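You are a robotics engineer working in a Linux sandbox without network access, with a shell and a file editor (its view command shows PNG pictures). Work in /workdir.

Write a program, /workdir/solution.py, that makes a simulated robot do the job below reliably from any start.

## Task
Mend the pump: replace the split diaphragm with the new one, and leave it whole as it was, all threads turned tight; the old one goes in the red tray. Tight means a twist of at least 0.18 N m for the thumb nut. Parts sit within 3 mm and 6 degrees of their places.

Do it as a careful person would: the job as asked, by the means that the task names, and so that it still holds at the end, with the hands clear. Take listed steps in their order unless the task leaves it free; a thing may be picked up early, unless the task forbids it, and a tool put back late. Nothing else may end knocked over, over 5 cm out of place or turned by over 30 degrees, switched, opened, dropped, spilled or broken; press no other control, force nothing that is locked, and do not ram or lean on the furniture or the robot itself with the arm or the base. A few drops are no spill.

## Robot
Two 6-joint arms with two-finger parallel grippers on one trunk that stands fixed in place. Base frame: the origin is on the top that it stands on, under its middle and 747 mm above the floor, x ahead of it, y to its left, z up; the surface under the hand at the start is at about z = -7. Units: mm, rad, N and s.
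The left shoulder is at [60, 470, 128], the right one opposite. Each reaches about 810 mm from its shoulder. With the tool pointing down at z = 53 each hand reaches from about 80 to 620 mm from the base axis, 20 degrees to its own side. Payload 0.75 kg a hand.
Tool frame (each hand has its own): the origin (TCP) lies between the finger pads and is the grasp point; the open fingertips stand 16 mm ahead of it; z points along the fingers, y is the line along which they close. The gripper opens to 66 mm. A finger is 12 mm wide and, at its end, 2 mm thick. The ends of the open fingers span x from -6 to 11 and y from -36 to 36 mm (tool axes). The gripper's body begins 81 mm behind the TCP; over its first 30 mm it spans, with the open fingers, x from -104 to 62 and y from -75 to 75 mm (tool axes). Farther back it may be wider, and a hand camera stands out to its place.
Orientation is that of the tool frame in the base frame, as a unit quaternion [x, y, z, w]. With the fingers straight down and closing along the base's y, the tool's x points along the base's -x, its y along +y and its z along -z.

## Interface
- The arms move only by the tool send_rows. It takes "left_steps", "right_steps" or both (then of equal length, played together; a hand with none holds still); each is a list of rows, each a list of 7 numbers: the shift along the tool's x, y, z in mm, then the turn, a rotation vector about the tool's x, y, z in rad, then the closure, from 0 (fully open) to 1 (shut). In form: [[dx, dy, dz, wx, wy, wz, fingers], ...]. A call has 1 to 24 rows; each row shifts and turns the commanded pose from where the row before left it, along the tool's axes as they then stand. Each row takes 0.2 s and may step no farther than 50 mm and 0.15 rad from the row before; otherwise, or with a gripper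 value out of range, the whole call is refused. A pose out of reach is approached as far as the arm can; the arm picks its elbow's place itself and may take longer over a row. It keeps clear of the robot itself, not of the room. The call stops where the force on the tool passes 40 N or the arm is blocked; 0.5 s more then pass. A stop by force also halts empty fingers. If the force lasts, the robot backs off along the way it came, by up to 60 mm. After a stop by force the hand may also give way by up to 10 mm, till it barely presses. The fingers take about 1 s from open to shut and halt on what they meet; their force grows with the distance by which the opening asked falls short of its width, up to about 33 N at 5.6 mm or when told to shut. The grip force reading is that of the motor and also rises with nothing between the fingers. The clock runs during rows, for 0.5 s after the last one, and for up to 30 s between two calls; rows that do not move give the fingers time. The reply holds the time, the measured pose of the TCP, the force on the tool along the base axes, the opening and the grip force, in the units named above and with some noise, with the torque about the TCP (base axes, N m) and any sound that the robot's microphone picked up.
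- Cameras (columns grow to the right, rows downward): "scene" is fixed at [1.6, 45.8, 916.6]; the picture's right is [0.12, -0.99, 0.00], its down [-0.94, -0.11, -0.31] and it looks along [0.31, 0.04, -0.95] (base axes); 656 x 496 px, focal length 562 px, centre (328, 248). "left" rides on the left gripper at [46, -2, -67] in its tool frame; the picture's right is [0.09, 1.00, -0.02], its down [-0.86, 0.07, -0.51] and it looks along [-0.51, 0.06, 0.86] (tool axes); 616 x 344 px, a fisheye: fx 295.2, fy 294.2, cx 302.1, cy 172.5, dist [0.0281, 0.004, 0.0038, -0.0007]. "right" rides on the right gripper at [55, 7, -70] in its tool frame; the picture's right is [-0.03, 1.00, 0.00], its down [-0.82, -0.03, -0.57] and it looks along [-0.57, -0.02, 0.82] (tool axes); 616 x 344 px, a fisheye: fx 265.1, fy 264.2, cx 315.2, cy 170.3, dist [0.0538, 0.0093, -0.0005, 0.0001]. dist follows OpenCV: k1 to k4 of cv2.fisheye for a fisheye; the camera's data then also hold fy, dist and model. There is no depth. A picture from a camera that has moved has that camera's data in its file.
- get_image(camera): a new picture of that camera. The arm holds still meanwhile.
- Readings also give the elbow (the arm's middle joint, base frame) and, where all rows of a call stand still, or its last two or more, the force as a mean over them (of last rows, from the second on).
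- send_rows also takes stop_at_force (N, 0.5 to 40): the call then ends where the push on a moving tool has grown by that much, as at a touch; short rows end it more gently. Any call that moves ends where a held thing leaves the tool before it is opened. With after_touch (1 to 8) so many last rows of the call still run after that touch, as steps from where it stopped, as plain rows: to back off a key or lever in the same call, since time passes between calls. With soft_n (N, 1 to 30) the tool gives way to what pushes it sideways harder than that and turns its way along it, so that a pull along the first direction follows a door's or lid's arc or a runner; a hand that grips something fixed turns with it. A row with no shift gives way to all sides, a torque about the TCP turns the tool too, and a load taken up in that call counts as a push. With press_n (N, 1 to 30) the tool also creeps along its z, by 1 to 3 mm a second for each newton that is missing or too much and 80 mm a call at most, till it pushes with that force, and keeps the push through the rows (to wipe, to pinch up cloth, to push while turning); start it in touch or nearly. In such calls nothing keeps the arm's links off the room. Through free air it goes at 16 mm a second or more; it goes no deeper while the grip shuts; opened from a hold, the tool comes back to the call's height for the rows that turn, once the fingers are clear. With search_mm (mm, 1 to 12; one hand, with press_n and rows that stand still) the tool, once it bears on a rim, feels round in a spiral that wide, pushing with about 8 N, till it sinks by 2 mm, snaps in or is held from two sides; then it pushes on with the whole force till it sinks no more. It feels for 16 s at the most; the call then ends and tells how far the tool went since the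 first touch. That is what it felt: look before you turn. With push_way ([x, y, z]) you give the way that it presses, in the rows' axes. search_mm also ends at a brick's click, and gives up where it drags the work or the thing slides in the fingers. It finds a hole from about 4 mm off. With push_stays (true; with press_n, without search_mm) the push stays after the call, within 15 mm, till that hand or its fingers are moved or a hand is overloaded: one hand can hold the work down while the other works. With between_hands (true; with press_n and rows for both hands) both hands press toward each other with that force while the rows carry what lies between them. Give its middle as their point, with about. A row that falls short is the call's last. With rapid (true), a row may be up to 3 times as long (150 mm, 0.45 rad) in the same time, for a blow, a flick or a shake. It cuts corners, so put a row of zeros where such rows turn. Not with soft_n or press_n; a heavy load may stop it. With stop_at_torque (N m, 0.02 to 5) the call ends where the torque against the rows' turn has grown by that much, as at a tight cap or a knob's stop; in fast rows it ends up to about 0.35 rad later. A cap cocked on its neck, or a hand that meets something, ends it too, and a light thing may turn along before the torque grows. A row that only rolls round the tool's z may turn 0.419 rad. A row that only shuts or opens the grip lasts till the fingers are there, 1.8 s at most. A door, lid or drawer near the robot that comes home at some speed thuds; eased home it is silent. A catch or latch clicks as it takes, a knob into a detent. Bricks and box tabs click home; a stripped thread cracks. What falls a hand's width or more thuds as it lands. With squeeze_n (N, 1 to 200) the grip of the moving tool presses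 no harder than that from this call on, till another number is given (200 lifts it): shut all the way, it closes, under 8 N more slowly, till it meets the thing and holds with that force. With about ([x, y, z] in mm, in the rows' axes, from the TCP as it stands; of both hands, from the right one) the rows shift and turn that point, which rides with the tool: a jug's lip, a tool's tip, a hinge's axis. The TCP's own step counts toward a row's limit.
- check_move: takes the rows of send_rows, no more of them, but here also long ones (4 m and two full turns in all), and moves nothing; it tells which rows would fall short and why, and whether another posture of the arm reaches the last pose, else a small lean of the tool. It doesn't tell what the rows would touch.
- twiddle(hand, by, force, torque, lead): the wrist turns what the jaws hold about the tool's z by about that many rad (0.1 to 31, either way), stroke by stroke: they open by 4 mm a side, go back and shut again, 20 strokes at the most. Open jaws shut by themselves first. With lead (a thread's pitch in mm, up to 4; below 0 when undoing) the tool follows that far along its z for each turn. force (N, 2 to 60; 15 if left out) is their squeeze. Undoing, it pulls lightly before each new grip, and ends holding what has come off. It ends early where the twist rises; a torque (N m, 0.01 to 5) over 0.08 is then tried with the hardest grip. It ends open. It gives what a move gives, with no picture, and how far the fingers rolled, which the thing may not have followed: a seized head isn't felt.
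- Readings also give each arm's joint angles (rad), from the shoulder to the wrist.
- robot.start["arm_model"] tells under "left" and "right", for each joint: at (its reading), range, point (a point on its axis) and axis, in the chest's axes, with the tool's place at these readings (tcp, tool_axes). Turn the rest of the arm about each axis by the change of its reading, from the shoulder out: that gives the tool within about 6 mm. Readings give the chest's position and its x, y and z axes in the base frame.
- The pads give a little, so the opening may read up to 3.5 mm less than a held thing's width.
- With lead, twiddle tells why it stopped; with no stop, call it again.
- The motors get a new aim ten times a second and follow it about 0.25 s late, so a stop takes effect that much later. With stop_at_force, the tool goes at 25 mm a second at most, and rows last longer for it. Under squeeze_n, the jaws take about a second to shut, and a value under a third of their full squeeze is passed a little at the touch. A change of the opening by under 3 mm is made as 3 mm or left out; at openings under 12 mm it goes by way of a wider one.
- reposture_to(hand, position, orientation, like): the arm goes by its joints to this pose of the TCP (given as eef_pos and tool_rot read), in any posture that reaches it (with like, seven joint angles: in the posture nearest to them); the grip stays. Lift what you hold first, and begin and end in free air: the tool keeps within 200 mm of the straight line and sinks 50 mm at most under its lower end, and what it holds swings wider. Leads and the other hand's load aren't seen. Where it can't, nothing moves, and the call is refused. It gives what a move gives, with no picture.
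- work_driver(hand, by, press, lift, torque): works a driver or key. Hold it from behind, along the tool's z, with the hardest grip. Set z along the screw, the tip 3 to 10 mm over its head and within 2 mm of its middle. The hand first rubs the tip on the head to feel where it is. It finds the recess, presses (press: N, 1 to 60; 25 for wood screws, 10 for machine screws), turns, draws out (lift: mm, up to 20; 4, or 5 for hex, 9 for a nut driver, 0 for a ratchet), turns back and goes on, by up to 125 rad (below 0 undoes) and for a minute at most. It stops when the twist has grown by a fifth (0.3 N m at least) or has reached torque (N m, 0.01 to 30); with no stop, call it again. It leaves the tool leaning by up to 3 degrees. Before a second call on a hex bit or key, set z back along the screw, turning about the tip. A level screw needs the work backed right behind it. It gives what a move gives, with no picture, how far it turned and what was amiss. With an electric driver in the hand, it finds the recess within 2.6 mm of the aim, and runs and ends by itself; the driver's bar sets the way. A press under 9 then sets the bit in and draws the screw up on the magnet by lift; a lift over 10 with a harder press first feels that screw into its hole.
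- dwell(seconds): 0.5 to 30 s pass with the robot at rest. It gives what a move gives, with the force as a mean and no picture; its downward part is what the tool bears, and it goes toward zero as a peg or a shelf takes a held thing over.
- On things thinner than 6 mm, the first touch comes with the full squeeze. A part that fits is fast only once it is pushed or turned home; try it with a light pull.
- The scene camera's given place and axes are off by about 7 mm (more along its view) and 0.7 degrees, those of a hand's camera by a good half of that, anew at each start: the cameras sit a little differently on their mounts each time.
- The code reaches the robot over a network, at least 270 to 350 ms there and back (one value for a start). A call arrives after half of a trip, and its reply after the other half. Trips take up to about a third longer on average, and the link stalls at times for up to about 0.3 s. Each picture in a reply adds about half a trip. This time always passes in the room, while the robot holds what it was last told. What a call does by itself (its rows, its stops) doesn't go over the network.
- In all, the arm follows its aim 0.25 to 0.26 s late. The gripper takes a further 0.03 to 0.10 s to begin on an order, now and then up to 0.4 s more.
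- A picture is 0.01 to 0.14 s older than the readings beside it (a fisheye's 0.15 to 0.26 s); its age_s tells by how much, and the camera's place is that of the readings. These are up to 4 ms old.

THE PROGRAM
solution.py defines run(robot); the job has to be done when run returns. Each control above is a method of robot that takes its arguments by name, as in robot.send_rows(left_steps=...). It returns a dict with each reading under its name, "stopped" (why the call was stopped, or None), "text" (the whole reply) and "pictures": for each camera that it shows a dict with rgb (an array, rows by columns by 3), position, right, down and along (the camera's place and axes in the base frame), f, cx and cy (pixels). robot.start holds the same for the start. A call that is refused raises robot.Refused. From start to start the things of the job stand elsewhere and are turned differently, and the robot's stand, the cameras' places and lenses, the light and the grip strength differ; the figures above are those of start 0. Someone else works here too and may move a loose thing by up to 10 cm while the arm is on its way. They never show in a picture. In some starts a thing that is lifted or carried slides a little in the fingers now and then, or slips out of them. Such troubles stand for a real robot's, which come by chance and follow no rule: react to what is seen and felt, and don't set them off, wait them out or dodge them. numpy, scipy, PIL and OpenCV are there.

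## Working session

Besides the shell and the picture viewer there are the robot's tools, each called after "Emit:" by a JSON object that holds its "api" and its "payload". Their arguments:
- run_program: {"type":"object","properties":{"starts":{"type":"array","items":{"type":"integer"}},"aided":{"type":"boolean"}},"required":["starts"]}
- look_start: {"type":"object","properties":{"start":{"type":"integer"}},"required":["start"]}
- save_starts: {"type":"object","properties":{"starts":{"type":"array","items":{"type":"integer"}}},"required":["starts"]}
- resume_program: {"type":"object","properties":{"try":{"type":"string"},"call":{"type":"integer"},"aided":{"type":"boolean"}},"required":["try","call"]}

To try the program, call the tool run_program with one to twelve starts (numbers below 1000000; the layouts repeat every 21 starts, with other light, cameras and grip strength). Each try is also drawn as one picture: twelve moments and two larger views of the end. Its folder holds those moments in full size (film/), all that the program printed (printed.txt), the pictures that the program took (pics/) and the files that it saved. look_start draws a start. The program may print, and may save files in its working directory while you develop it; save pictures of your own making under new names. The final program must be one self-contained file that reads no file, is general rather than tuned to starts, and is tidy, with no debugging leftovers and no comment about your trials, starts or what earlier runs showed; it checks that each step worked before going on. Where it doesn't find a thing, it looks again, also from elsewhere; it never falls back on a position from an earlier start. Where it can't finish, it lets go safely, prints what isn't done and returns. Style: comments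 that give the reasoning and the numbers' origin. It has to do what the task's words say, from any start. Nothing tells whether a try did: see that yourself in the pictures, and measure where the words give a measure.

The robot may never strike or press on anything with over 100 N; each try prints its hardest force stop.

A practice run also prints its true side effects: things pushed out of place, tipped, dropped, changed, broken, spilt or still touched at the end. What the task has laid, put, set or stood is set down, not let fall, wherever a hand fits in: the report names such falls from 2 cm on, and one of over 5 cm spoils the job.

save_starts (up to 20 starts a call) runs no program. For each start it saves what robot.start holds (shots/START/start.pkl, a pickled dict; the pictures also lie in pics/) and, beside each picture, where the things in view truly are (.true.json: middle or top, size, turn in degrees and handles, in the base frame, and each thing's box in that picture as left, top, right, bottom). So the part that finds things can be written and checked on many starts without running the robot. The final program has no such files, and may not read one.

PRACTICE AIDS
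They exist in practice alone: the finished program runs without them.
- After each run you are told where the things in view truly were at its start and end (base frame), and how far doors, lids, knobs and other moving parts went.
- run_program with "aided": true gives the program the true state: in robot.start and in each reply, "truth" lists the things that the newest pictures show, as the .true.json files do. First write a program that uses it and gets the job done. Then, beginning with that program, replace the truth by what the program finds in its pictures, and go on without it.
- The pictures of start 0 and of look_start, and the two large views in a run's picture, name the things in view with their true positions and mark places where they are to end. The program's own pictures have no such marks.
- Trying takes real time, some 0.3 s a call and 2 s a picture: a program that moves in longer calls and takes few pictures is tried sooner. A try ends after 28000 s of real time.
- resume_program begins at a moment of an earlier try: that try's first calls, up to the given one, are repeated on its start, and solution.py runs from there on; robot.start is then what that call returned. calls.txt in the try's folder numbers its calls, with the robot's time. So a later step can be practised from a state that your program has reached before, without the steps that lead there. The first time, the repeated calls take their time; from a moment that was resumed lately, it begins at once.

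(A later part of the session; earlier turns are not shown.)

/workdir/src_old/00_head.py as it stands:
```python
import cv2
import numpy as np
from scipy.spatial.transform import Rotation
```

```bash
cd /workdir && cat src/60_hand.py src/30_parts.py src/00_head.py
```

```text
# ---------------------------------------------------------------- getting about and handling things

MARGIN = 12.0                      # kept from everything on the way: moves end up to 5 mm off
ALL_ROUND = np.radians(np.arange(-180, 180, 15))
PLAY = 16.0                        # how much wider than a part the fingers open


def turned(T, turns):
    return np.array([T @ at(yaw=turn) for turn in turns])


def swept(balls, poses, backs, rises):
    """Balls together with copies of them drawn back along the fingers, and raised."""
    shifts = [0 * poses[:, :3, 2]] + [-back * poses[:, :3, 2] for back in backs] + [[[0, 0, rise]] for rise in rises]
    return np.hstack([balls + np.pad(shift, ((0, 0), (0, 1)))[:, None] for shift in shifts])


class Hand(Arm):
    """An arm that keeps clear of things, looks for them, picks them up and sets them down."""

    calibrated = False

    def rim(self):
        """Points all over the load, in the tool frame."""
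        return np.vstack([carry(self.grip(name), self.world.things[name].shape.outline([0, 999, 0])[0][::7] * self.world.size)
                          for name in self.world.on(self.side)])

    def clearance(self, q, ignore=()):
        """The room round the hand and its load at each of a stack of joint readings."""
        balls = self.balls(q)
        if self.load:
            rim = carry(self.true_chain(q)[0], self.rim())
            balls = np.hstack([balls, np.pad(rim, ((0, 0), (0, 0), (0, 1)))])
        return np.minimum(self.world.room(balls, ignore), gaps_between(balls, self.other.balls(self.other.q))[:, 0])

    def room_to_work(self, poses, width, ignore):
        """For each working pose: its joints, its balls, and the room there and on the way in and out."""
        q, ok = self.solve(poses)
        ok &= self.solve(at(z=20) @ poses, q)[1]
        balls, room = self.balls(q, width), np.full(len(q), -np.inf)
        if ok.any():
            fingers, body = (swept(some, poses[ok], (15, 30, 50), (15, 30))
                             for some in np.split(balls[ok], [2 * len(FINGER_BALLS)], axis=1))
            # The fingers work close to things, and what lies just under their tips is no obstacle.
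            room[ok] = np.minimum(self.world.room(fingers + [0, 0, 5, 0], ignore), self.world.room(body) - 8)
        return q, balls, room

    def rate(self, poses, width, ignore):
        """How good each working pose is: enough room, upright, and the wrist not rolled far."""
        q, _, room = self.room_to_work(poses, width, ignore)
        return np.where(room > 1, np.minimum(room, 5) - 0.3 * q[:, 5] ** 2 - 40 * (1 + poses[:, 2, 2]), -np.inf)

    def within_reach(self, T):
        """T, with the tips swung outward as far as it takes for the arm to reach it."""
        axis = rot([0, 0, self.bearing(T[:3, 3])]) @ [0, -1, 0]
        poses = np.array([frame(rot(lean * axis) @ T[:3, :3], T[:3, 3]) for lean in np.arange(0, 0.9, 0.08)])
        return poses[self.solve(poses)[1].argmax()]

    def go(self, T, polite=False):
        """Travels to T, no higher than need be, so that a load that slips has not far to fall."""
        ends = self.pose, T
        enough = min(MARGIN, *self.clearance(np.array([self.q, self.joints_for(T)]))) - 1.5
        top = max(end[2, 3] for end in ends)
        detours = [[]] + [[at(z=top + rise - end[2, 3]) @ end for end in ends if top + rise > end[2, 3]]
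                          for rise in (0, 20, 45, 80)]
        # Near the other hand there is no room to turn, so it may have to step aside first.
        asides = [at(130 * np.cos(way), 130 * np.sin(way), rise) for rise in (30, 110) for way in np.arange(8) * np.pi / 4]
        detours += [[aside @ end for end in some] for aside in asides for some in (ends[:1], ends[1:], ends)]
        for via in detours:
            via = [self.within_reach(stop) for stop in via] + [T]
            q, ok = self.solve(via)
            if ok.all() and self.clearance(q).min() > enough:
                path = self.route(via, 25 if self.load else 40)
                if self.clearance(np.linspace([self.q] + path[:-1], path, 4)[1:].reshape(-1, 6)).min() > enough:
                    return self.play(path)
        if polite or self.other.pressing or self.other.is_resting:
            raise Failed(f"the {self.side} hand finds no clear way")
        self.other.go(self.other.resting, polite=True)
        return self.go(T, polite=True)

    @property
    def resting(self):
        """Off to the side and high up, where the arm hides nothing from the scene camera."""
        side = np.sign(self.pivots[0, 1])
        return frame(pointing(0.5 * side), [260, 580 * side, 230])

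    @property
    def is_resting(self):
        return np.linalg.norm((self.pose - self.resting)[:3, 3]) < 40

    def rest(self):
        if not self.is_resting:
            self.go(self.resting)

    def fold_away(self):
        """To rest while nothing is known of the room: in toward the shoulder first, then round."""
        goal = self.joints_for(self.resting)
        folded = np.r_[self.q[0], goal[1:]]
        self.play([*np.linspace(self.q, folded, 7)[1:], *np.linspace(folded, goal, 13)[1:]])

    def views(self, point, distances, slant=0.75):
        """Pictures of a point: from the handiest place, then each from a place unlike the others."""
        asides = (-0.9, 0.9) if self.load else (0,)       # a load hides the middle of the picture
        tools = [(leaning(self.bearing(point) + way, lean, roll), unit(np.array([-0.3, aside, 0.95])))
                 for way in np.radians(np.arange(0, 360, 45)) for lean in (0.1, 0.3, 0.55, 0.8)
                 for roll in np.arange(-np.pi, 3, np.pi / 8) for aside in asides]
        tools = [(R, R @ sight) for R, sight in tools if -(R @ sight)[2] > np.cos(slant)]
        weights, been = np.array([0, 0, 0, 2.5, 2.5, 1]), []
        for distance in distances:
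            poses = np.array([frame(R, point - R @ self.mount[:3, 3] - distance * sight) for R, sight in tools])
            q, ok = self.solve(poses)
            ok &= poses[:, 2, 3] > self.world.table + 95  # over what isn't known yet, such as a cloth
            if ok.any():
                ok[ok] = self.clearance(q[ok]) > 2 * MARGIN
            if ok.any():
                merit = -0.2 * abs(q - self.q)[:, 5] - 3 * (1 + poses[:, 2, 2])
                if been:
                    merit += np.minimum(cdist(q * weights, np.array(been) * weights).min(1), 1.5)
                self.go(poses[np.where(ok, merit, -np.inf).argmax()])
                been.append(self.q)
                yield self.look()

    def watch(self, name):
        """Looks at a thing, or at the pump if it is part of that; fails if it has been moved."""
        name = "pump" if name in self.world.on("pump") else name
        picture, was = self.look(), self.world.pose(name)
        if self.load:
            self.check_load(picture)
        if not self.world.recognise(picture, name):
            self.world.lost.add(name)
            raise Failed(f"the {name} is not where it was")
        change = inv(was) @ self.world.pose(name)
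        if np.hypot(*change[:2, 3]) > 20 or abs(heading(change)) > 0.2:
            raise Failed(f"the {name} has moved")
        return picture

    def grip(self, name):
        return inv(self.pose) @ self.world.pose(name)

    def opening_for(self, name):
        return min(WIDEST, PARTS[name].across * self.world.size + PLAY)

    def reach_for(self, name, grasp, width):
        """Comes in along the fingers to a pose given in a thing's frame, looking on the way."""
        def target(back):
            return self.within_reach(self.world.pose(name) @ grasp @ at(z=-back))

        self.open(width)
        self.go(target(70))
        self.watch(name)
        self.move(target(22), step=12)
        self.watch(name)
        self.move(target(0), step=6)
        self.settle(target(0), side=1.2)

    def pinch(self, name):
        self.open(0)
        if name in self.world.on("pump"):
            self.world.loosen("pump", shift=1.5, turn=0.015)
        # The pads give by up to 3.5 mm.
        if self.width < EMPTY or not -5 < self.width - PARTS[name].across * self.world.size < 3:
            raise Failed(f"the fingers have missed the {name}")

    def take_hold(self, name, grasp):
        """Shuts on a part, and tells how it will sit in the hand: the pads centre and square it."""
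        grip, planned = self.grip(name), inv(grasp)[:3, :3]
        if PARTS[name].is_round:                          # its y may as well be the line of the fingers
            spin = rot([0, 0, np.arctan2(-grasp[0, 1], grasp[1, 1])])
            grip[:3, :3], planned = grip[:3, :3] @ spin, planned @ spin
        self.pinch(name)
        return frame(rot(rotvec(grip[:3, :3] @ planned.T) * [0, 1, 0]) @ planned, grip[:3, 3] * [1, 0, 1])

    def lift(self, name, grip):
        """Draws what the fingers hold straight up, off its pins or its seat."""
        start, in_pump = self.pose, name in self.world.on("pump")
        for pull in (14, 22, 30):                         # the soft joints make about 1 N of each mm
            self.move(at(z=pull) @ start, step=3, learn=0)
            risen = self.pose[2, 3] - start[2, 3] > 9
            if risen:
                break
        if not risen or self.width < EMPTY:
            self.move(at(z=12 * risen) @ start, learn=0)
            raise Failed(f"the {name} does not come up with the fingers")
        self.world.put(name, self.side, grip, shift=(1, 0.3), lift=0.5, tilt=0.01, turn=0.02 * (not PARTS[name].is_round))
        if in_pump:
            self.world.loosen("pump", shift=1.5, turn=0.015)
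        self.draw_clear()
        self.check_load(self.look())

    def draw_clear(self):
        """Rises with the load until that is above the table, and above the pump if it is over that."""
        foot = self.world.in_pump(self.load)
        over_pump = self.load != "pump" and abs(foot[0]) < 100 and abs(foot[1]) < 50
        height = self.world.table + (STUD_TOP * self.world.size + MARGIN if over_pump else 25)
        rise = height - self.world.pose(self.load)[2, 3]
        if rise > 0:
            self.move(self.within_reach(at(z=rise) @ self.pose), step=8)

    def check_load(self, picture):
        """Sees where the load is in the fingers: as before, or having slid between the pads."""
        world, name = self.world, self.load
        world.loosen(name, shift=(0.15, 0.03), lift=0.1)
        before = world.remember()
        firm, unmoved = world.see_whole(picture, name), world.remember()
        if firm < 0.85:
            world.recall(before)
            world.loosen(name, shift=(3, 0.1), lift=3, tilt=(0, 0.12))
            if world.see_whole(picture, name) < max(firm + 0.12, 0.6):
                world.recall(unmoved)

    def back_off(self, distance=45):
        if self.pressing:
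            self.press(0)
        self.move(self.within_reach(self.pose @ at(z=-distance)), step=10)

    def choose_place(self, places):
        """The first of some places that has room for the load and for the hand, if any has."""
        name = self.load
        for spot in places:
            ways = turned(spot, [0] if name == "pump" else ALL_ROUND if PARTS[name].is_round else [0, np.pi])
            poses = ways @ inv(self.grip(name))
            rating = self.rate(poses, self.opening_for(name), ())
            gap = self.world.distance(carry(at(z=6) @ poses[0], self.rim()), self.world.on("table")).min()
            if rating.max() > -np.inf and gap > 4:
                return ways[rating.argmax()]
        return None

    def set_down(self, places, into=None):
        name, place = self.load, self.choose_place(places)
        if place is None:
            raise Failed(f"there is no room to set the {name} down")
        self.go(self.within_reach(at(z=35) @ place @ inv(self.grip(name))))
        if into:
            self.watch(into)
        else:
            self.check_load(self.look())
        self.move(at(z=3) @ place @ inv(self.grip(name)), step=8)
        if not self.touch_down(14):
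            raise Failed(f"the {name} meets no ground")
        self.press(0)
        self.world.lay(name, self.world.pose(name), 1.5)
        self.open(self.opening_for(name))
        self.back_off()
        self.world.see_whole(self.look(), name)

# ---------------------------------------------------------------- the things, in mm at size 1
# Measured from hand-camera pictures. The pump's x runs from its nozzle to its coil.

STUD_X, STUD_TOP, DECK, ROOF = 68.0, 72.0, 12.0, 61.0
PITCH, THREAD = 1.0, 5.2           # of the studs: rise per turn, and the length that a nut engages
STUDS = {"near nut": -STUD_X, "far nut": STUD_X}

COVER = Shape([box(-80, 80, -28.6, 28.6, 0, 49, "cover"), box(-75.5, 75.5, -29, 29, 5.5, 42.5, "wood")]
              + [disc(x, 0, 3.7, 48.9, 49.05, "black") for x in STUDS.values()]
              + [box(x - 1.25, x + 1.25, -18, 18, 49, 49.4, "vent") for x in range(-36, 37, 8)], 3.0)
NUT = Shape([disc(0, 0, 12.4, 0, 13, "brass"), disc(0, 0, 3.3, 12.9, 13.05, "hole")])
CHASSIS = Shape([box(37.7, 60.1, -9.3, 9.3, DECK, 48.9, "copper"), box(40, 57.7, -19.85, 19.85, DECK, 46, "iron"),
                 box(-24.9, 6.6, -15.75, 15.75, DECK, 22, "blue"), disc(-9, 0, 11, 22, 27.8, "blue"),
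                 disc(-13.5, 0, 3, 27.7, 28, "white"), disc(-4.5, 0, 3, 27.7, 28, "white"),
                 box(-79, 79, -29, 29, 4, DECK, "cream"), box(-92, -79, -3, 3, 5, 11, "blue", False),
                 disc(-45, 0, 6.4, DECK, 34, "cream"), disc(-45, 0, 3.0, 34, 52.4, "steel")]
                + [disc(x, 0, 4.5, DECK, 56.1, "cream") for x in STUDS.values()]
                + [disc(x, 0, 2.7, 56.1, 71, "steel") for x in STUDS.values()], 2.5)
KEEPER = Shape([disc(0, 0, 8, 0, 13.5, "red")])
LEVER = Shape([box(29, 41.9, -7.9, 7.9, 0, 13.7, "cover"), box(-44.5, 29, -7.9, 7.9, 0, 8, "white"),
               disc(0, 0, 3.9, 7.9, 8.05, "hole"), disc(-36, 0, 3.9, 7.9, 8.05, "hole")])
OLD, NEW = (Shape([disc(0, 0, 14.4, 0, 10.4, paint), disc(0, 0, 2.9, 10.4, 22, paint)])
            for paint in ("worn", "rubber"))
TRAY = Shape([box(-55, 55, -45, 45, 0, 4, "red", False)]
             + [box(x - 3, x + 3, -47, 47, 0, 21, "red") for x in (-54, 54)]
             + [box(-57, 57, y - 3, y + 3, 0, 21, "red") for y in (-44, 44)], 4.0)
# The leaflet is an A3 sheet that leans back at 62 degrees from its foot; here a flight of steps.
LEAFLET = Shape([box(-215, 215, 0.53 * z, 195, 0, z + 30, "cream") for z in range(0, 270, 30)])
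# The robot's pole, which leans back, and each arm's base plate and shoulder, in the base frame.
STAND = Shape([disc(0, 0, 52, 0, 60, "iron"), disc(0, 0, 38, 0, 115, "iron")]
              + [disc(15 - 0.3 * z, 0, 32, z, z + 100, "iron") for z in range(100, 600, 100)]
              + [solid for y in (-470, 470) for solid in (box(-150, 165, y - 105, y + 105, 0, 15, "iron"),
                                                          disc(60, y, 80, 0, 170, "iron"))])


class Part(NamedTuple):
    shape: Shape
    seat: tuple                    # where its foot sits in the pump
    entry: float                   # the height of its foot when it meets what it goes over
    across: float                  # its width where it is gripped
    tips: float                    # how far above its foot the fingertips are then
    holes: tuple = (0,)            # where along its x it goes over pins; round parts have one

    @property
    def is_round(self):
        return len(self.holes) == 1


PARTS = {"old diaphragm": Part(OLD, (-9, 0, 22), 28.0, 5.8, 13.0),
         "new diaphragm": Part(NEW, (-9, 0, 22), 28.0, 5.8, 13.0),      # by the stem: its body squashes
         "lever": Part(LEVER, (-9, 0, 34), 52.4, 15.8, 2.0, (-36, 0)),
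         "keeper": Part(KEEPER, (-45, 0, 42), 52.4, 16.0, 3.0),
         "cover": Part(COVER, (0, 0, DECK), STUD_TOP - 46.2, 58.0, 33.0, (-STUD_X, STUD_X)),
         "pump": Part(CHASSIS, (0, 0, 0), 0.0, 58.0, 4.0, (-STUD_X, STUD_X)),
         **{name: Part(NUT, (x, 0, ROOF), STUD_TOP, 24.8, 3.0) for name, x in STUDS.items()}}

# Patches of colour by which each thing is first found.
MARKS = {name: part.shape.solids[[0, 2, 3] if name == "lever" else [0]] for name, part in PARTS.items()}
MARKS.update({"pump": CHASSIS.solids[:3], "tray": [box(-55, 55, -45, 45, 0, 14, "red")],
              "leaflet": [box(x - 40, x + 40, 23, 41, 20, 61, "cover") for x in (-152, 48, 150)]})

# One finger's outline in the tool frame, y counted outward from the gripping face.
FINGER = np.array([(-19.1, 4.83, -31.8), (-1.6, 0, 16.1), (8.3, 0, 16.1), (8.3, 1.8, 16.1),
                   (15.85, 18.4, -21.8)])
FINGER_ROOT = np.array([(23, 23, -30), (23, 90, -30), (-24, 90, -66), (-26, 6, -60)])
TIP = 16.0
# The hand as balls (x, y, z, radius) in the tool frame, for keeping clear of things.
FINGER_BALLS = np.array([(0.5, 2, 12.5, 3.5), (6, 2, 12.5, 3.5), (-1.5, 4, 4, 4.5), (6.5, 4, 4, 4.5),
                         (-4, 7, -7, 6), (7.5, 7, -7, 6), (-8, 11, -21, 9), (8, 11, -21, 9),
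                         (-15, 15, -43, 14), (15, 15, -43, 14)])
BODY_BALLS = np.array([(x, y, -77, 19) for x in (-6, 14) for y in (-62, -38, -13, 13, 38, 62)]
                      + [(-6, 0, -110, 36), (-52, 0, -122, 22), (-73, 0, -115, 30), (-96, 0, -108, 28),
                         (0, 0, -155, 32), (0, 0, -200, 36)])
FOREARM = np.array([(back, 34) for back in range(45, 300, 45)])     # from the wrist back; radius
WRIST = -1 - len(FOREARM)                                           # its place among an arm's balls


from functools import partial
from typing import NamedTuple

import cv2
import numpy as np
from scipy.spatial.distance import cdist
from scipy.spatial.transform import Rotation
```

```bash
cd /workdir && cat src/40_world.py src/45_search.py
```

```text
# ---------------------------------------------------------------- what the robot knows

MOVED = 130.0                      # someone may move a thing by 100 mm; the rest is for doubt


class Failed(Exception):
    """A step can't be done."""


class Thing(NamedTuple):
    shape: Shape
    scaled: bool                   # whether it shares the pump's size
    parent: str
    anchor: np.ndarray


class World:
    """A Kalman filter over the arms' calibration, the parts' size and every thing's pose.

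    A thing's pose is parent * anchor * small unknown step; the parent is the table, the pump or
    a hand. Pictures update it through the edges of the shapes.
    """

    def __init__(self):
        self.x, self.doubt, self.where = np.zeros(0), np.zeros((0, 0)), {}
        self.things, self.arms, self.lost = {}, {}, set()
        self.reset("table", [6.0], -5.0)                 # the top's height, known to about 1 cm
        self.reset("size", [0.05], 1.0)                  # all pump parts share one size
        self.scene_error = np.zeros(2)                   # the shift that sets that camera right

    def remember(self):
        return self.x.copy(), self.doubt.copy(), dict(self.things)

    def recall(self, memory):
        self.x, self.doubt, self.things = (item.copy() for item in memory)

    def reset(self, name, sigma, value=0.0):
        if name not in self.where:
            n = len(sigma)
            self.where[name] = slice(len(self.x), len(self.x) + n)
            self.x, self.doubt = np.pad(self.x, (0, n)), np.pad(self.doubt, (0, n))
        s = self.where[name]
        self.doubt[s], self.doubt[:, s] = 0, 0
        self.x[s], self.doubt[s, s] = value, np.diag(np.square(sigma))

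    def __getitem__(self, name):
        return self.x[self.where[name]]

    @property
    def size(self):
        return self["size"][0]

    @property
    def table(self):
        return self["table"][0]

    def loosen(self, name, shift=0.0, lift=0.0, tilt=0.0, turn=0.0):
        """Admits that a thing may have moved, along and about its own axes."""
        s = self.where[name]
        sigma = np.r_[np.broadcast_to(shift, 2), lift, np.broadcast_to(tilt, 2), turn]
        self.doubt[s, s] += np.diag(sigma ** 2)

    def add(self, name, shape, parent, anchor, scaled=True, **doubt):
        self.things[name] = Thing(shape, scaled, parent, anchor)
        self.put(name, parent, anchor, **doubt)

    def put(self, name, parent, anchor, **doubt):
        self.things[name] = self.things[name]._replace(parent=parent, anchor=anchor)
        self.reset(name, np.zeros(6))
        self.loosen(name, **doubt)

    def hand_to(self, name, parent, **doubt):
        """Leaves a thing where it is, but lets it ride with another parent from now on."""
        anchor = inv(self.pose(parent)) @ self.pose(name)
        if parent == "pump":
            anchor[:3, 3] /= self.size
        self.put(name, parent, anchor, **doubt)

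    def on(self, parent):
        """All that rides with a parent, directly or not."""
        names = [name for name, thing in self.things.items() if thing.parent == parent]
        return names + [rider for name in names for rider in self.on(name)]

    def scale(self, name):
        return self.size if self.things[name].scaled else 1.0

    def pose(self, name):
        if name == "table":
            return frame(np.eye(3), [0, 0, self.table])
        if name in self.arms:
            return self.arms[name].pose
        thing = self.things[name]
        anchor = thing.anchor
        if thing.parent == "pump":
            anchor = frame(anchor[:3, :3], anchor[:3, 3] * self.size)
        return self.pose(thing.parent) @ anchor @ from_six(self[name])

    def photograph(self, robot, camera):
        picture = Picture(robot.get_image(camera=camera), camera)
        picture.joints = {side: arm.q for side, arm in self.arms.items()}
        log("picture", picture)  #DEV
        return picture

    def camera(self, picture):
        if picture.name == "scene":
            return at(*self.scene_error) @ picture.read
        arm = self.arms[picture.name]
        return arm.corrected(picture.joints[arm.side], picture.read @ inv(arm.stated_mount)) @ arm.mount

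    def in_view(self, picture, name):
        return self.things[name].shape, inv(self.camera(picture)) @ self.pose(name), self.scale(name)

    def _fit(self, picture, get_edges, get_transform, need, rounds):
        """One filter update from edges; kept only if the share `need` of them was found."""
        prior, active = self.x, np.flatnonzero(self.doubt.diagonal() > 0)
        root = np.zeros((len(prior), len(active)))
        root[active] = np.linalg.cholesky(self.doubt[np.ix_(active, active)] + 1e-14 * np.eye(len(active)))
        white, share = None, 0.0
        for _ in range(rounds):
            edges, around, T = get_edges(), self.x, get_transform()
            if edges["known"].sum() < 10:
                share = np.nan
                break
            X, points = carry(T, edges["point"]), np.c_[edges["point"], np.ones(len(edges["uv"]))]
            lens = np.stack([picture.project(X + step) - edges["uv"] for step in 0.01 * np.eye(3)], -1) * 100
            change = np.zeros((3, 4, len(prior)))
            for i in active:
                self.x = around + 1e-5 * (np.arange(len(prior)) == i)
                change[..., i] = (get_transform() - T)[:3] * 1e5
            flow = lens @ np.einsum("ijk,nj->nik", change @ root, points)
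            _, strength, modes = np.linalg.svd(flow.reshape(-1, len(active)), full_matrices=False)
            modes = modes[:7][strength[:7] > 1e-3].T     # a pose and a size: seven ways to move
            flow = flow @ modes
            start = None if white is None else modes.T @ white
            if start is not None:
                edges["uv"] = edges["uv"] - flow @ start
            u, left, _, support = align(picture, edges, flow, start)
            white = modes @ u
            self.x = prior + root @ white
            share = share_found(picture, edges, edges["uv"] + flow @ u)
            picture.fits.pop() if start is not None else 0  #DEV
            picture.fits.append(dict(edges, uv=edges["uv"] + flow @ u, sup=support, u=u))  #DEV
            if np.abs(flow @ (u if start is None else u - start)).max() < 2.5:
                break
        if not share >= need:
            self.x = prior
        else:
            gain = root @ modes
            self.doubt = self.doubt - gain @ (np.eye(len(u)) - left) @ gain.T
        return share

    def see(self, picture, name, need=0.5):
        """Updates what is known from one thing's edges; returns the share of them found."""
        names = list(self.things)

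        def edges():
            scene = [self.in_view(picture, other) for other in names]
            return visible_edges(picture, scene, names.index(name), self.hidden_by_arms(picture))

        def transform():
            _, T, size = self.in_view(picture, name)
            return T * [size, size, size, 1]

        share = self._fit(picture, edges, transform, need, 3)
        log("see", picture, name, share)  #DEV
        return share

    def see_whole(self, picture, name):
        """As see, but a closed pump is seen by its nuts and then its cover, whose vents look all alike."""
        outside = [part for part in (*STUDS, "cover") if part in self.on(name)]
        shares = np.array([self.see(picture, part, 0.6 if part in STUDS else 0.5) for part in outside or [name]])
        return 0.0 if np.isnan(shares).all() else np.nanmean(shares)

    def see_fingers(self, picture):
        """Finds the camera's true place on the hand from the outline of the fingers."""
        arm = self.arms[picture.name]
        ends = np.array([(FINGER[k:k + 2] + [0, arm.width / 2, 0]) * [1, side, 1]
                         for side in (-1, 1) for k in (0, 1, 3)])
        ends[:3] = ends[:3, ::-1].copy()                 # so that all normals point outward
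        t = np.linspace(0.1, 0.9, 16)[None, :, None]
        points = (ends[:, :1] + t * (ends[:, 1:] - ends[:, :1])).reshape(-1, 3)
        tangents = np.repeat(unit(ends[:, 1] - ends[:, 0]), 16, 0)

        def edges():
            uv, ahead = (picture.project(carry(inv(arm.mount), p)) for p in (points, points + tangents))
            return {"point": points, "uv": uv, "normal": unit((ahead - uv)[:, ::-1] * [1, -1]),
                    "contrast": np.tile([1.0, 0, 0], (len(uv), 1)), "known": np.ones(len(uv), bool),
                    "number": np.arange(len(uv)) // 16}

        share = self._fit(picture, edges, lambda: inv(arm.mount), 0.85, 3)
        log("see", picture, "fingers", share)  #DEV
        return share >= 0.85

    def hidden_by_arms(self, picture):
        mask = np.zeros(picture.size[::-1], np.uint8)
        if picture.name in self.arms:
            arm = self.arms[picture.name]
            corners = np.vstack([FINGER, FINGER_ROOT]) + [0, arm.width / 2, 0]
            rim = np.vstack([np.linspace(corners[i - 1], c, 8) for i, c in enumerate(corners)])
            for side in (-1, 1):
                uv = picture.project(carry(inv(arm.mount), rim * [1, side, 1]))
                cv2.fillPoly(mask, [np.round(uv).astype(np.int32)], 1)
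            mask = cv2.dilate(mask, np.ones((7, 7), np.uint8))
        picture.mask = mask  #DEV
        balls = np.vstack([self.arms[side].balls(q)[0] for side, q in picture.joints.items() if side != picture.name])
        centres = carry(inv(self.camera(picture)), balls[:, :3])

        def hidden(uv, X):
            part = np.clip(X @ centres.T / (X * X).sum(1)[:, None], 0, 1)
            behind_arm = np.linalg.norm(part[..., None] * X[:, None] - centres, axis=2) < balls[:, 3]
            return (sample(mask, uv[None])[0] > 0) | behind_arm.any(1)

        return hidden

    def distance(self, points, names):
        """How far each point is from the nearest of some things."""
        gaps = np.full(len(points), np.inf)
        for name in names:
            local = carry(inv(self.pose(name)), points) / self.scale(name)
            gaps = np.minimum(gaps, self.things[name].shape.distance(local) * self.scale(name))
        return gaps

    def room(self, balls, ignore=()):
        """The least gap between each set of balls and the table with all that stands on it."""
        flat = balls.reshape(-1, 4)
        gaps = np.minimum(flat[:, 2] - self.table, self.distance(flat[:, :3], set(self.on("table")) - set(ignore)))
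        return (gaps - flat[:, 3]).reshape(balls.shape[:2]).min(1)

    def seat(self, name):
        return self.pose("pump") @ at(*np.multiply(PARTS[name].seat, self.size))

    def in_pump(self, name):
        """Where a part's foot is in the pump, at size 1."""
        return (inv(self.pose("pump")) @ self.pose(name))[:3, 3] / self.size

    def candidates(self, picture, name, centre, radius):
        """Where its colours suggest that a thing lies on the table."""
        riders, turns = self.on(name), np.radians(np.arange(-180, 180, 4))
        marks = [] if "cover" in riders else list(MARKS[name])
        for rider in riders:
            if "cover" not in riders or rider in ("cover", *STUDS):
                x, _, z = PARTS[rider].seat
                marks.append(MARKS[rider][0] + [0, x, 0, 0, 0, z, z, 0, 0])
        if name == "leaflet":                            # it faces the robot
            turns = turns[abs(turns) < 0.7]
        elif name == "tray" or "cover" in [name] + riders:   # these look the same either way round
            turns = turns[abs(turns) < np.pi / 2]
        elif PARTS[name].is_round:
            turns = np.zeros(1)
        # The tray is all one colour and scores 0.7 or more, where an orange cloth stays under 0.4.
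        return Plan(self, picture, [name] + riders).search(
            marks, heading(self.pose(name)) + turns, centre, radius, 0.5 if name == "tray" else 0.2)

    def lay(self, name, T, shift):
        """Takes a thing to lie on the table at T, give or take shift."""
        spare = name == "new diaphragm"                  # it may lie on its board, which is 8 mm thick
        turn = 0 if name in PARTS and PARTS[name].is_round else min(0.07, 0.02 * shift)
        self.put(name, "table", at(*T[:2, 3], 3 * spare, heading(T)), shift=shift, turn=turn,
                 lift=5 if spare else 0.5 * (name != "pump"))

    def recognise(self, picture, name, near=None, shift=4.0, enough=0.7):
        """Finds a thing that lies on the table: where it was, close by, or where it has been put."""
        before, was = self.remember(), self.pose(name)
        centre = (was if near is None else near)[:2, 3]
        if name == "tray":                               # its colour places it well enough
            T = next(self.candidates(picture, name, centre, MOVED), None)
            if T is not None:
                self.lay(name, T, shift)
            return T is not None or Plan(self, picture, [name]).filled(MARKS[name][0], was) > 0.8

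        def guesses():
            yield from (None, was)
            yield from self.candidates(picture, name, centre, MOVED)

        best, kept = 0.5, before
        for rank, guess in enumerate(guesses()):
            if guess is not None:
                self.lay(name, guess, shift)
            share = self.see_whole(picture, name) - 0.04 * min(rank, 2)
            if share > best:
                best, kept = share, self.remember()
            self.recall(before)
            if best > enough:
                break
        self.recall(kept)
        return kept is not before


# ---------------------------------------------------------------- finding things by their colours

CELL = 2.0                                                  # mm, of maps of the table


def grid(low, high):
    return np.stack(np.meshgrid(*(np.arange(a, b, CELL) for a, b in zip(low, high)), indexing="ij"), -1)


GROUND = grid((-40, -420), (620, 660))                      # all that the hands can reach


def tint_of(rgb):
    """Brightness and colour relative to the table's."""
    return np.log((rgb + DARK) / (np.array(PAINT["table"]) + DARK)) @ OPPONENT.T


class Plan:
    """A picture laid out as a map of the table, less what the arms and known things hide."""

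    def __init__(self, world, picture, ignore=()):
        self.world, self.picture, self.view = world, picture, inv(world.camera(picture))
        uv = np.stack(np.meshgrid(*(np.arange(1.5, n, 4) for n in picture.size)), -1)
        pixels = uv.reshape(-1, 2)
        rays = picture.rays(pixels)
        depth = trace([world.in_view(picture, name) for name in world.things if name not in ignore], rays)[0]
        depth = np.minimum(depth, 3000) * (picture.inside(pixels) & ~world.hidden_by_arms(picture)(pixels, 2000 * rays))
        self.depth = cv2.resize(depth.reshape(uv.shape[:2]).astype(np.float32), tuple(picture.size),
                                interpolation=cv2.INTER_NEAREST)
        # Most of the ground between the arms is bare table, which gives the light's colour.
        colours, seen = self.flat(picture.rgb, GROUND)
        seen &= (GROUND[..., 0] < 450) & (abs(GROUND[..., 1] - 80) < 420)
        colours = colours[seen] if seen.any() else picture.rgb.reshape(-1, 3)
        table = np.median(colours[colours.sum(1) >= np.percentile(colours.sum(1), 25)], 0) + 1
        self.tint = tint_of(cv2.GaussianBlur(picture.rgb, (0, 0), 0.8) * PAINT["table"] / table).astype(np.float32)

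    def flat(self, image, places, height=0.0):
        """An image's values at places so high over the table, and whether the camera sees them."""
        X = carry(self.view, np.dstack([places, np.full(places.shape[:2], self.world.table + height)]))
        uv = np.clip(self.picture.project(X), -9, 999)
        return sample(image, uv), sample(self.depth, uv) > np.linalg.norm(X, axis=2) + 12

    def evidence(self, mark, places):
        """Two maps: how much each place looks like a mark's paint, and how little like its surroundings."""
        tint, seen = self.flat(self.tint, places, mark[6])
        wanted = tint_of(COLOURS[int(mark[7])])
        weights = np.array([0.5 if np.hypot(*wanted[1:]) > 0.3 else 1.0, 1, 1])   # a colour outlasts glare
        along = np.maximum(tint * weights @ unit(wanted * weights), 0)
        purity = along / (np.linalg.norm(tint * weights, axis=2) + 1e-6)
        like = np.minimum(along / np.linalg.norm(wanted * weights) / 0.8, 1) * purity ** 4
        gaudy = np.clip(np.linalg.norm(tint[..., 1:], axis=2) - 0.6, 0, 0.5)       # dark folds of a cloth
        return like * seen, np.where(seen, np.maximum(like, gaudy), 0.5), seen

    def filled(self, mark, T):
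        """How much of what shows of a mark at T has the mark's paint."""
        inside = grid(-0.8 * np.array(mark[3:5]), 0.8 * np.array(mark[3:5]))
        like, _, seen = self.evidence(mark, inside @ T[:2, :2].T + T[:2, 3])
        return (like > 0.5).sum() / max(seen.sum(), 0.15 * seen.size)

    def search(self, marks, headings, centre, radius, least):
        """The likeliest poses for a thing: each mark's paint inside it, and none in a ring round it."""
        cells = int(max(np.hypot(abs(m[1]) + m[3], abs(m[2]) + m[4]) + 45 for m in marks) / CELL)
        places = grid(*np.clip([np.add(centre, way * (radius + CELL * cells)) for way in (-1, 1)],
                               GROUND[0, 0], GROUND[-1, -1]))
        around = CELL * np.mgrid[-cells:cells + 1, -cells:cells + 1, :1].reshape(3, -1).T
        scores = np.zeros((len(headings),) + places.shape[:2], np.float32)
        for mark in marks:
            like, unlike, _ = np.float32(self.evidence(mark, places))
            side = 3 + 0.5 * (mark[6] - mark[5])             # seen at a slant, its side shows too
            for score, yaw in zip(scores, headings):
                out = Shape([[*mark[:5], -999, 999, 0, 0]]).distance(carry(at(yaw=-yaw), around))
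                for image, area in ((like, out < 0), (-unlike, (out > side) & (out < side + 6))):
                    score += cv2.filter2D(image, -1, area.reshape(2 * cells + 1, -1) / area.sum()) / len(marks)
        best = scores.max(0) * (np.linalg.norm(places - centre, axis=2) < radius)
        for _ in range(3):
            cell = np.unravel_index(best.argmax(), best.shape)
            if best[cell] < least:
                return
            yaw = headings[scores[:, cell[0], cell[1]].argmax()]
            log("search", best[cell], places[cell], np.degrees(yaw))  #DEV
            yield at(*places[cell], 0, yaw)
            best[np.linalg.norm(places - places[cell], axis=2) < 25] = 0

    def cluttered(self):
        """Where the ground is seen not to be bare table, and where it is seen at all."""
        tint, seen = self.flat(self.tint, GROUND)
        return seen & ((np.linalg.norm(tint[..., 1:], axis=2) > 0.22) | (tint[..., 0] < -0.7)), seen
```

```bash
cd /workdir && python3 dev/build.py "MAXFAIL=2" && cat dev/build.py dev/s.sh dev/l.sh && ls dev
```

```text
import sys,glob,re
src=''.join(open(f).read() for f in sorted(glob.glob('/workdir/src/*.py')))
if len(sys.argv)>1:
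    src+='\n'+open('/workdir/dev/hooks.py').read()+''.join(open(f).read() if f.endswith('.py') else f+'\n' for f in sys.argv[1:])
else:
    src=''.join(l for l in src.splitlines(True) if '#DEV' not in l).rstrip()+'\n'
compile(src,'solution.py','exec')
open('/workdir/solution.py','w').write(src)
#!/bin/bash
# summary of a run
for d in /workdir/runs/$1*; do echo "== $d"; grep -E "## |FAILED|# (team|tight|sunk|down)|heard" $d/out.txt | sed -E 's/ F \[.*(\[.heard)/ \1/' | cut -c1-150; done
#!/bin/bash
# log lines lo..hi of a run
awk -v a=$2 -v b=$3 '$1>=a && $1<=b' /workdir/runs/$1/out.txt | grep -vE "${4:-  miss|# gap|settle}" | sed -E 's/ tilt 0 yaw.*//; s/ tilt 0.0//; s/ s [01]\.[0-9]+//; s/ in table //' | cut -c1-165
an1.py
an10.py
an11.py
an12.py
an13.py
an14.py
an15.py
an16.py
an17.py
an18.py
an19.py
an2.py
an20.py
an21.py
an22.py
an3.py
an4.py
an5.py
an6.py
an7.py
an8.py
an9.py
build.py
cam0.py
dry.py
dryall.sh
e1.py
e2.py
e3.py
ed.py
fake.py
hooks.py
kin.pkl
kin0.py
l.sh
lay.py
lib.py
lib2.py
mont.py
plot.py
pres.py
s.sh
t1.py
t2.py
t3.py
t4.py
```

Emit:
{"api": "resume_program", "payload": {"try": "039_start0", "call": 583, "aided": true}}

```text
start 0: the program ran to its end; ended at 1352 s after 53 calls; force stops 0; side effects: ap base is still touched; ap nut is still touched; picture: runs/040_start0/film.png
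truly, at the start (base frame, mm): air pump middle [225.0, 37.0, 27.0], turned -74.0 degrees; pump cover middle [226.0, 32.0, 27.0], turned -74.0 degrees; new diaphragm middle [301.0, 301.0, 4.0], turned 143.0 degrees; thumb nut middle [208.0, 93.0, 57.0], turned -32.0 degrees; thumb nut middle [244.0, -30.0, 58.0], turned -79.0 degrees; scrap top [379.0, -33.0, -3.0], turned 60.0 degrees; red tray middle [379.0, -33.0, 3.0], turned 60.0 degrees; air pump leaflet middle [590.0, 83.0, 126.0], turned -101.0 degrees; spares board middle [410.0, 329.0, -3.0], turned -56.0 degrees; teal t-shirt middle [294.0, -407.0, 28.0], its own corners (two of the hem, then the upper outer ends) [[305.0, -472.0, -6.0], [270.0, -411.0, -6.0], [329.0, -307.0, -6.0], [338.0, -393.0, -6.0]], the middle of its top edge [319.0, -397.0, 70.0], 17% lying open
truly, at the end (base frame, mm): air pump middle [214.0, 28.0, 27.0], turned -72.0 degrees; pump cover middle [217.0, 24.0, 27.0], turned -72.0 degrees; new diaphragm middle [213.0, 31.0, 24.0], turned 99.0 degrees; thumb nut middle [196.0, 84.0, 56.0], turned 109.0 degrees; thumb nut middle [225.0, -42.0, 62.0], turned -124.0 degrees; split diaphragm middle [379.0, -40.0, 7.0], turned -6.0 degrees; scrap top [379.0, -33.0, -3.0], turned 60.0 degrees; red tray middle [379.0, -33.0, 3.0], turned 60.0 degrees; orange towel middle [527.0, 546.0, 14.0], its own corners [[439.0, 575.0, -6.0], [459.0, 478.0, -6.0], [515.0, 425.0, -4.0], [634.0, 597.0, -6.0]], 23% lying open; air pump leaflet middle [590.0, 83.0, 126.0], turned -101.0 degrees; spares board middle [410.0, 329.0, -3.0], turned -56.0 degrees; teal t-shirt middle [294.0, -407.0, 28.0], its own corners (two of the hem, then the upper outer ends) [[305.0, -472.0, -6.0], [270.0, -411.0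, -6.0], [329.0, -307.0, -6.0], [338.0, -393.0, -6.0]], the middle of its top edge [319.0, -397.0, 70.0], 17% lying open
resume 039_start0/ck_17.pkl 0.5
624 the fingers have missed the far nut
636 the fingers have missed the far nut
halted
```

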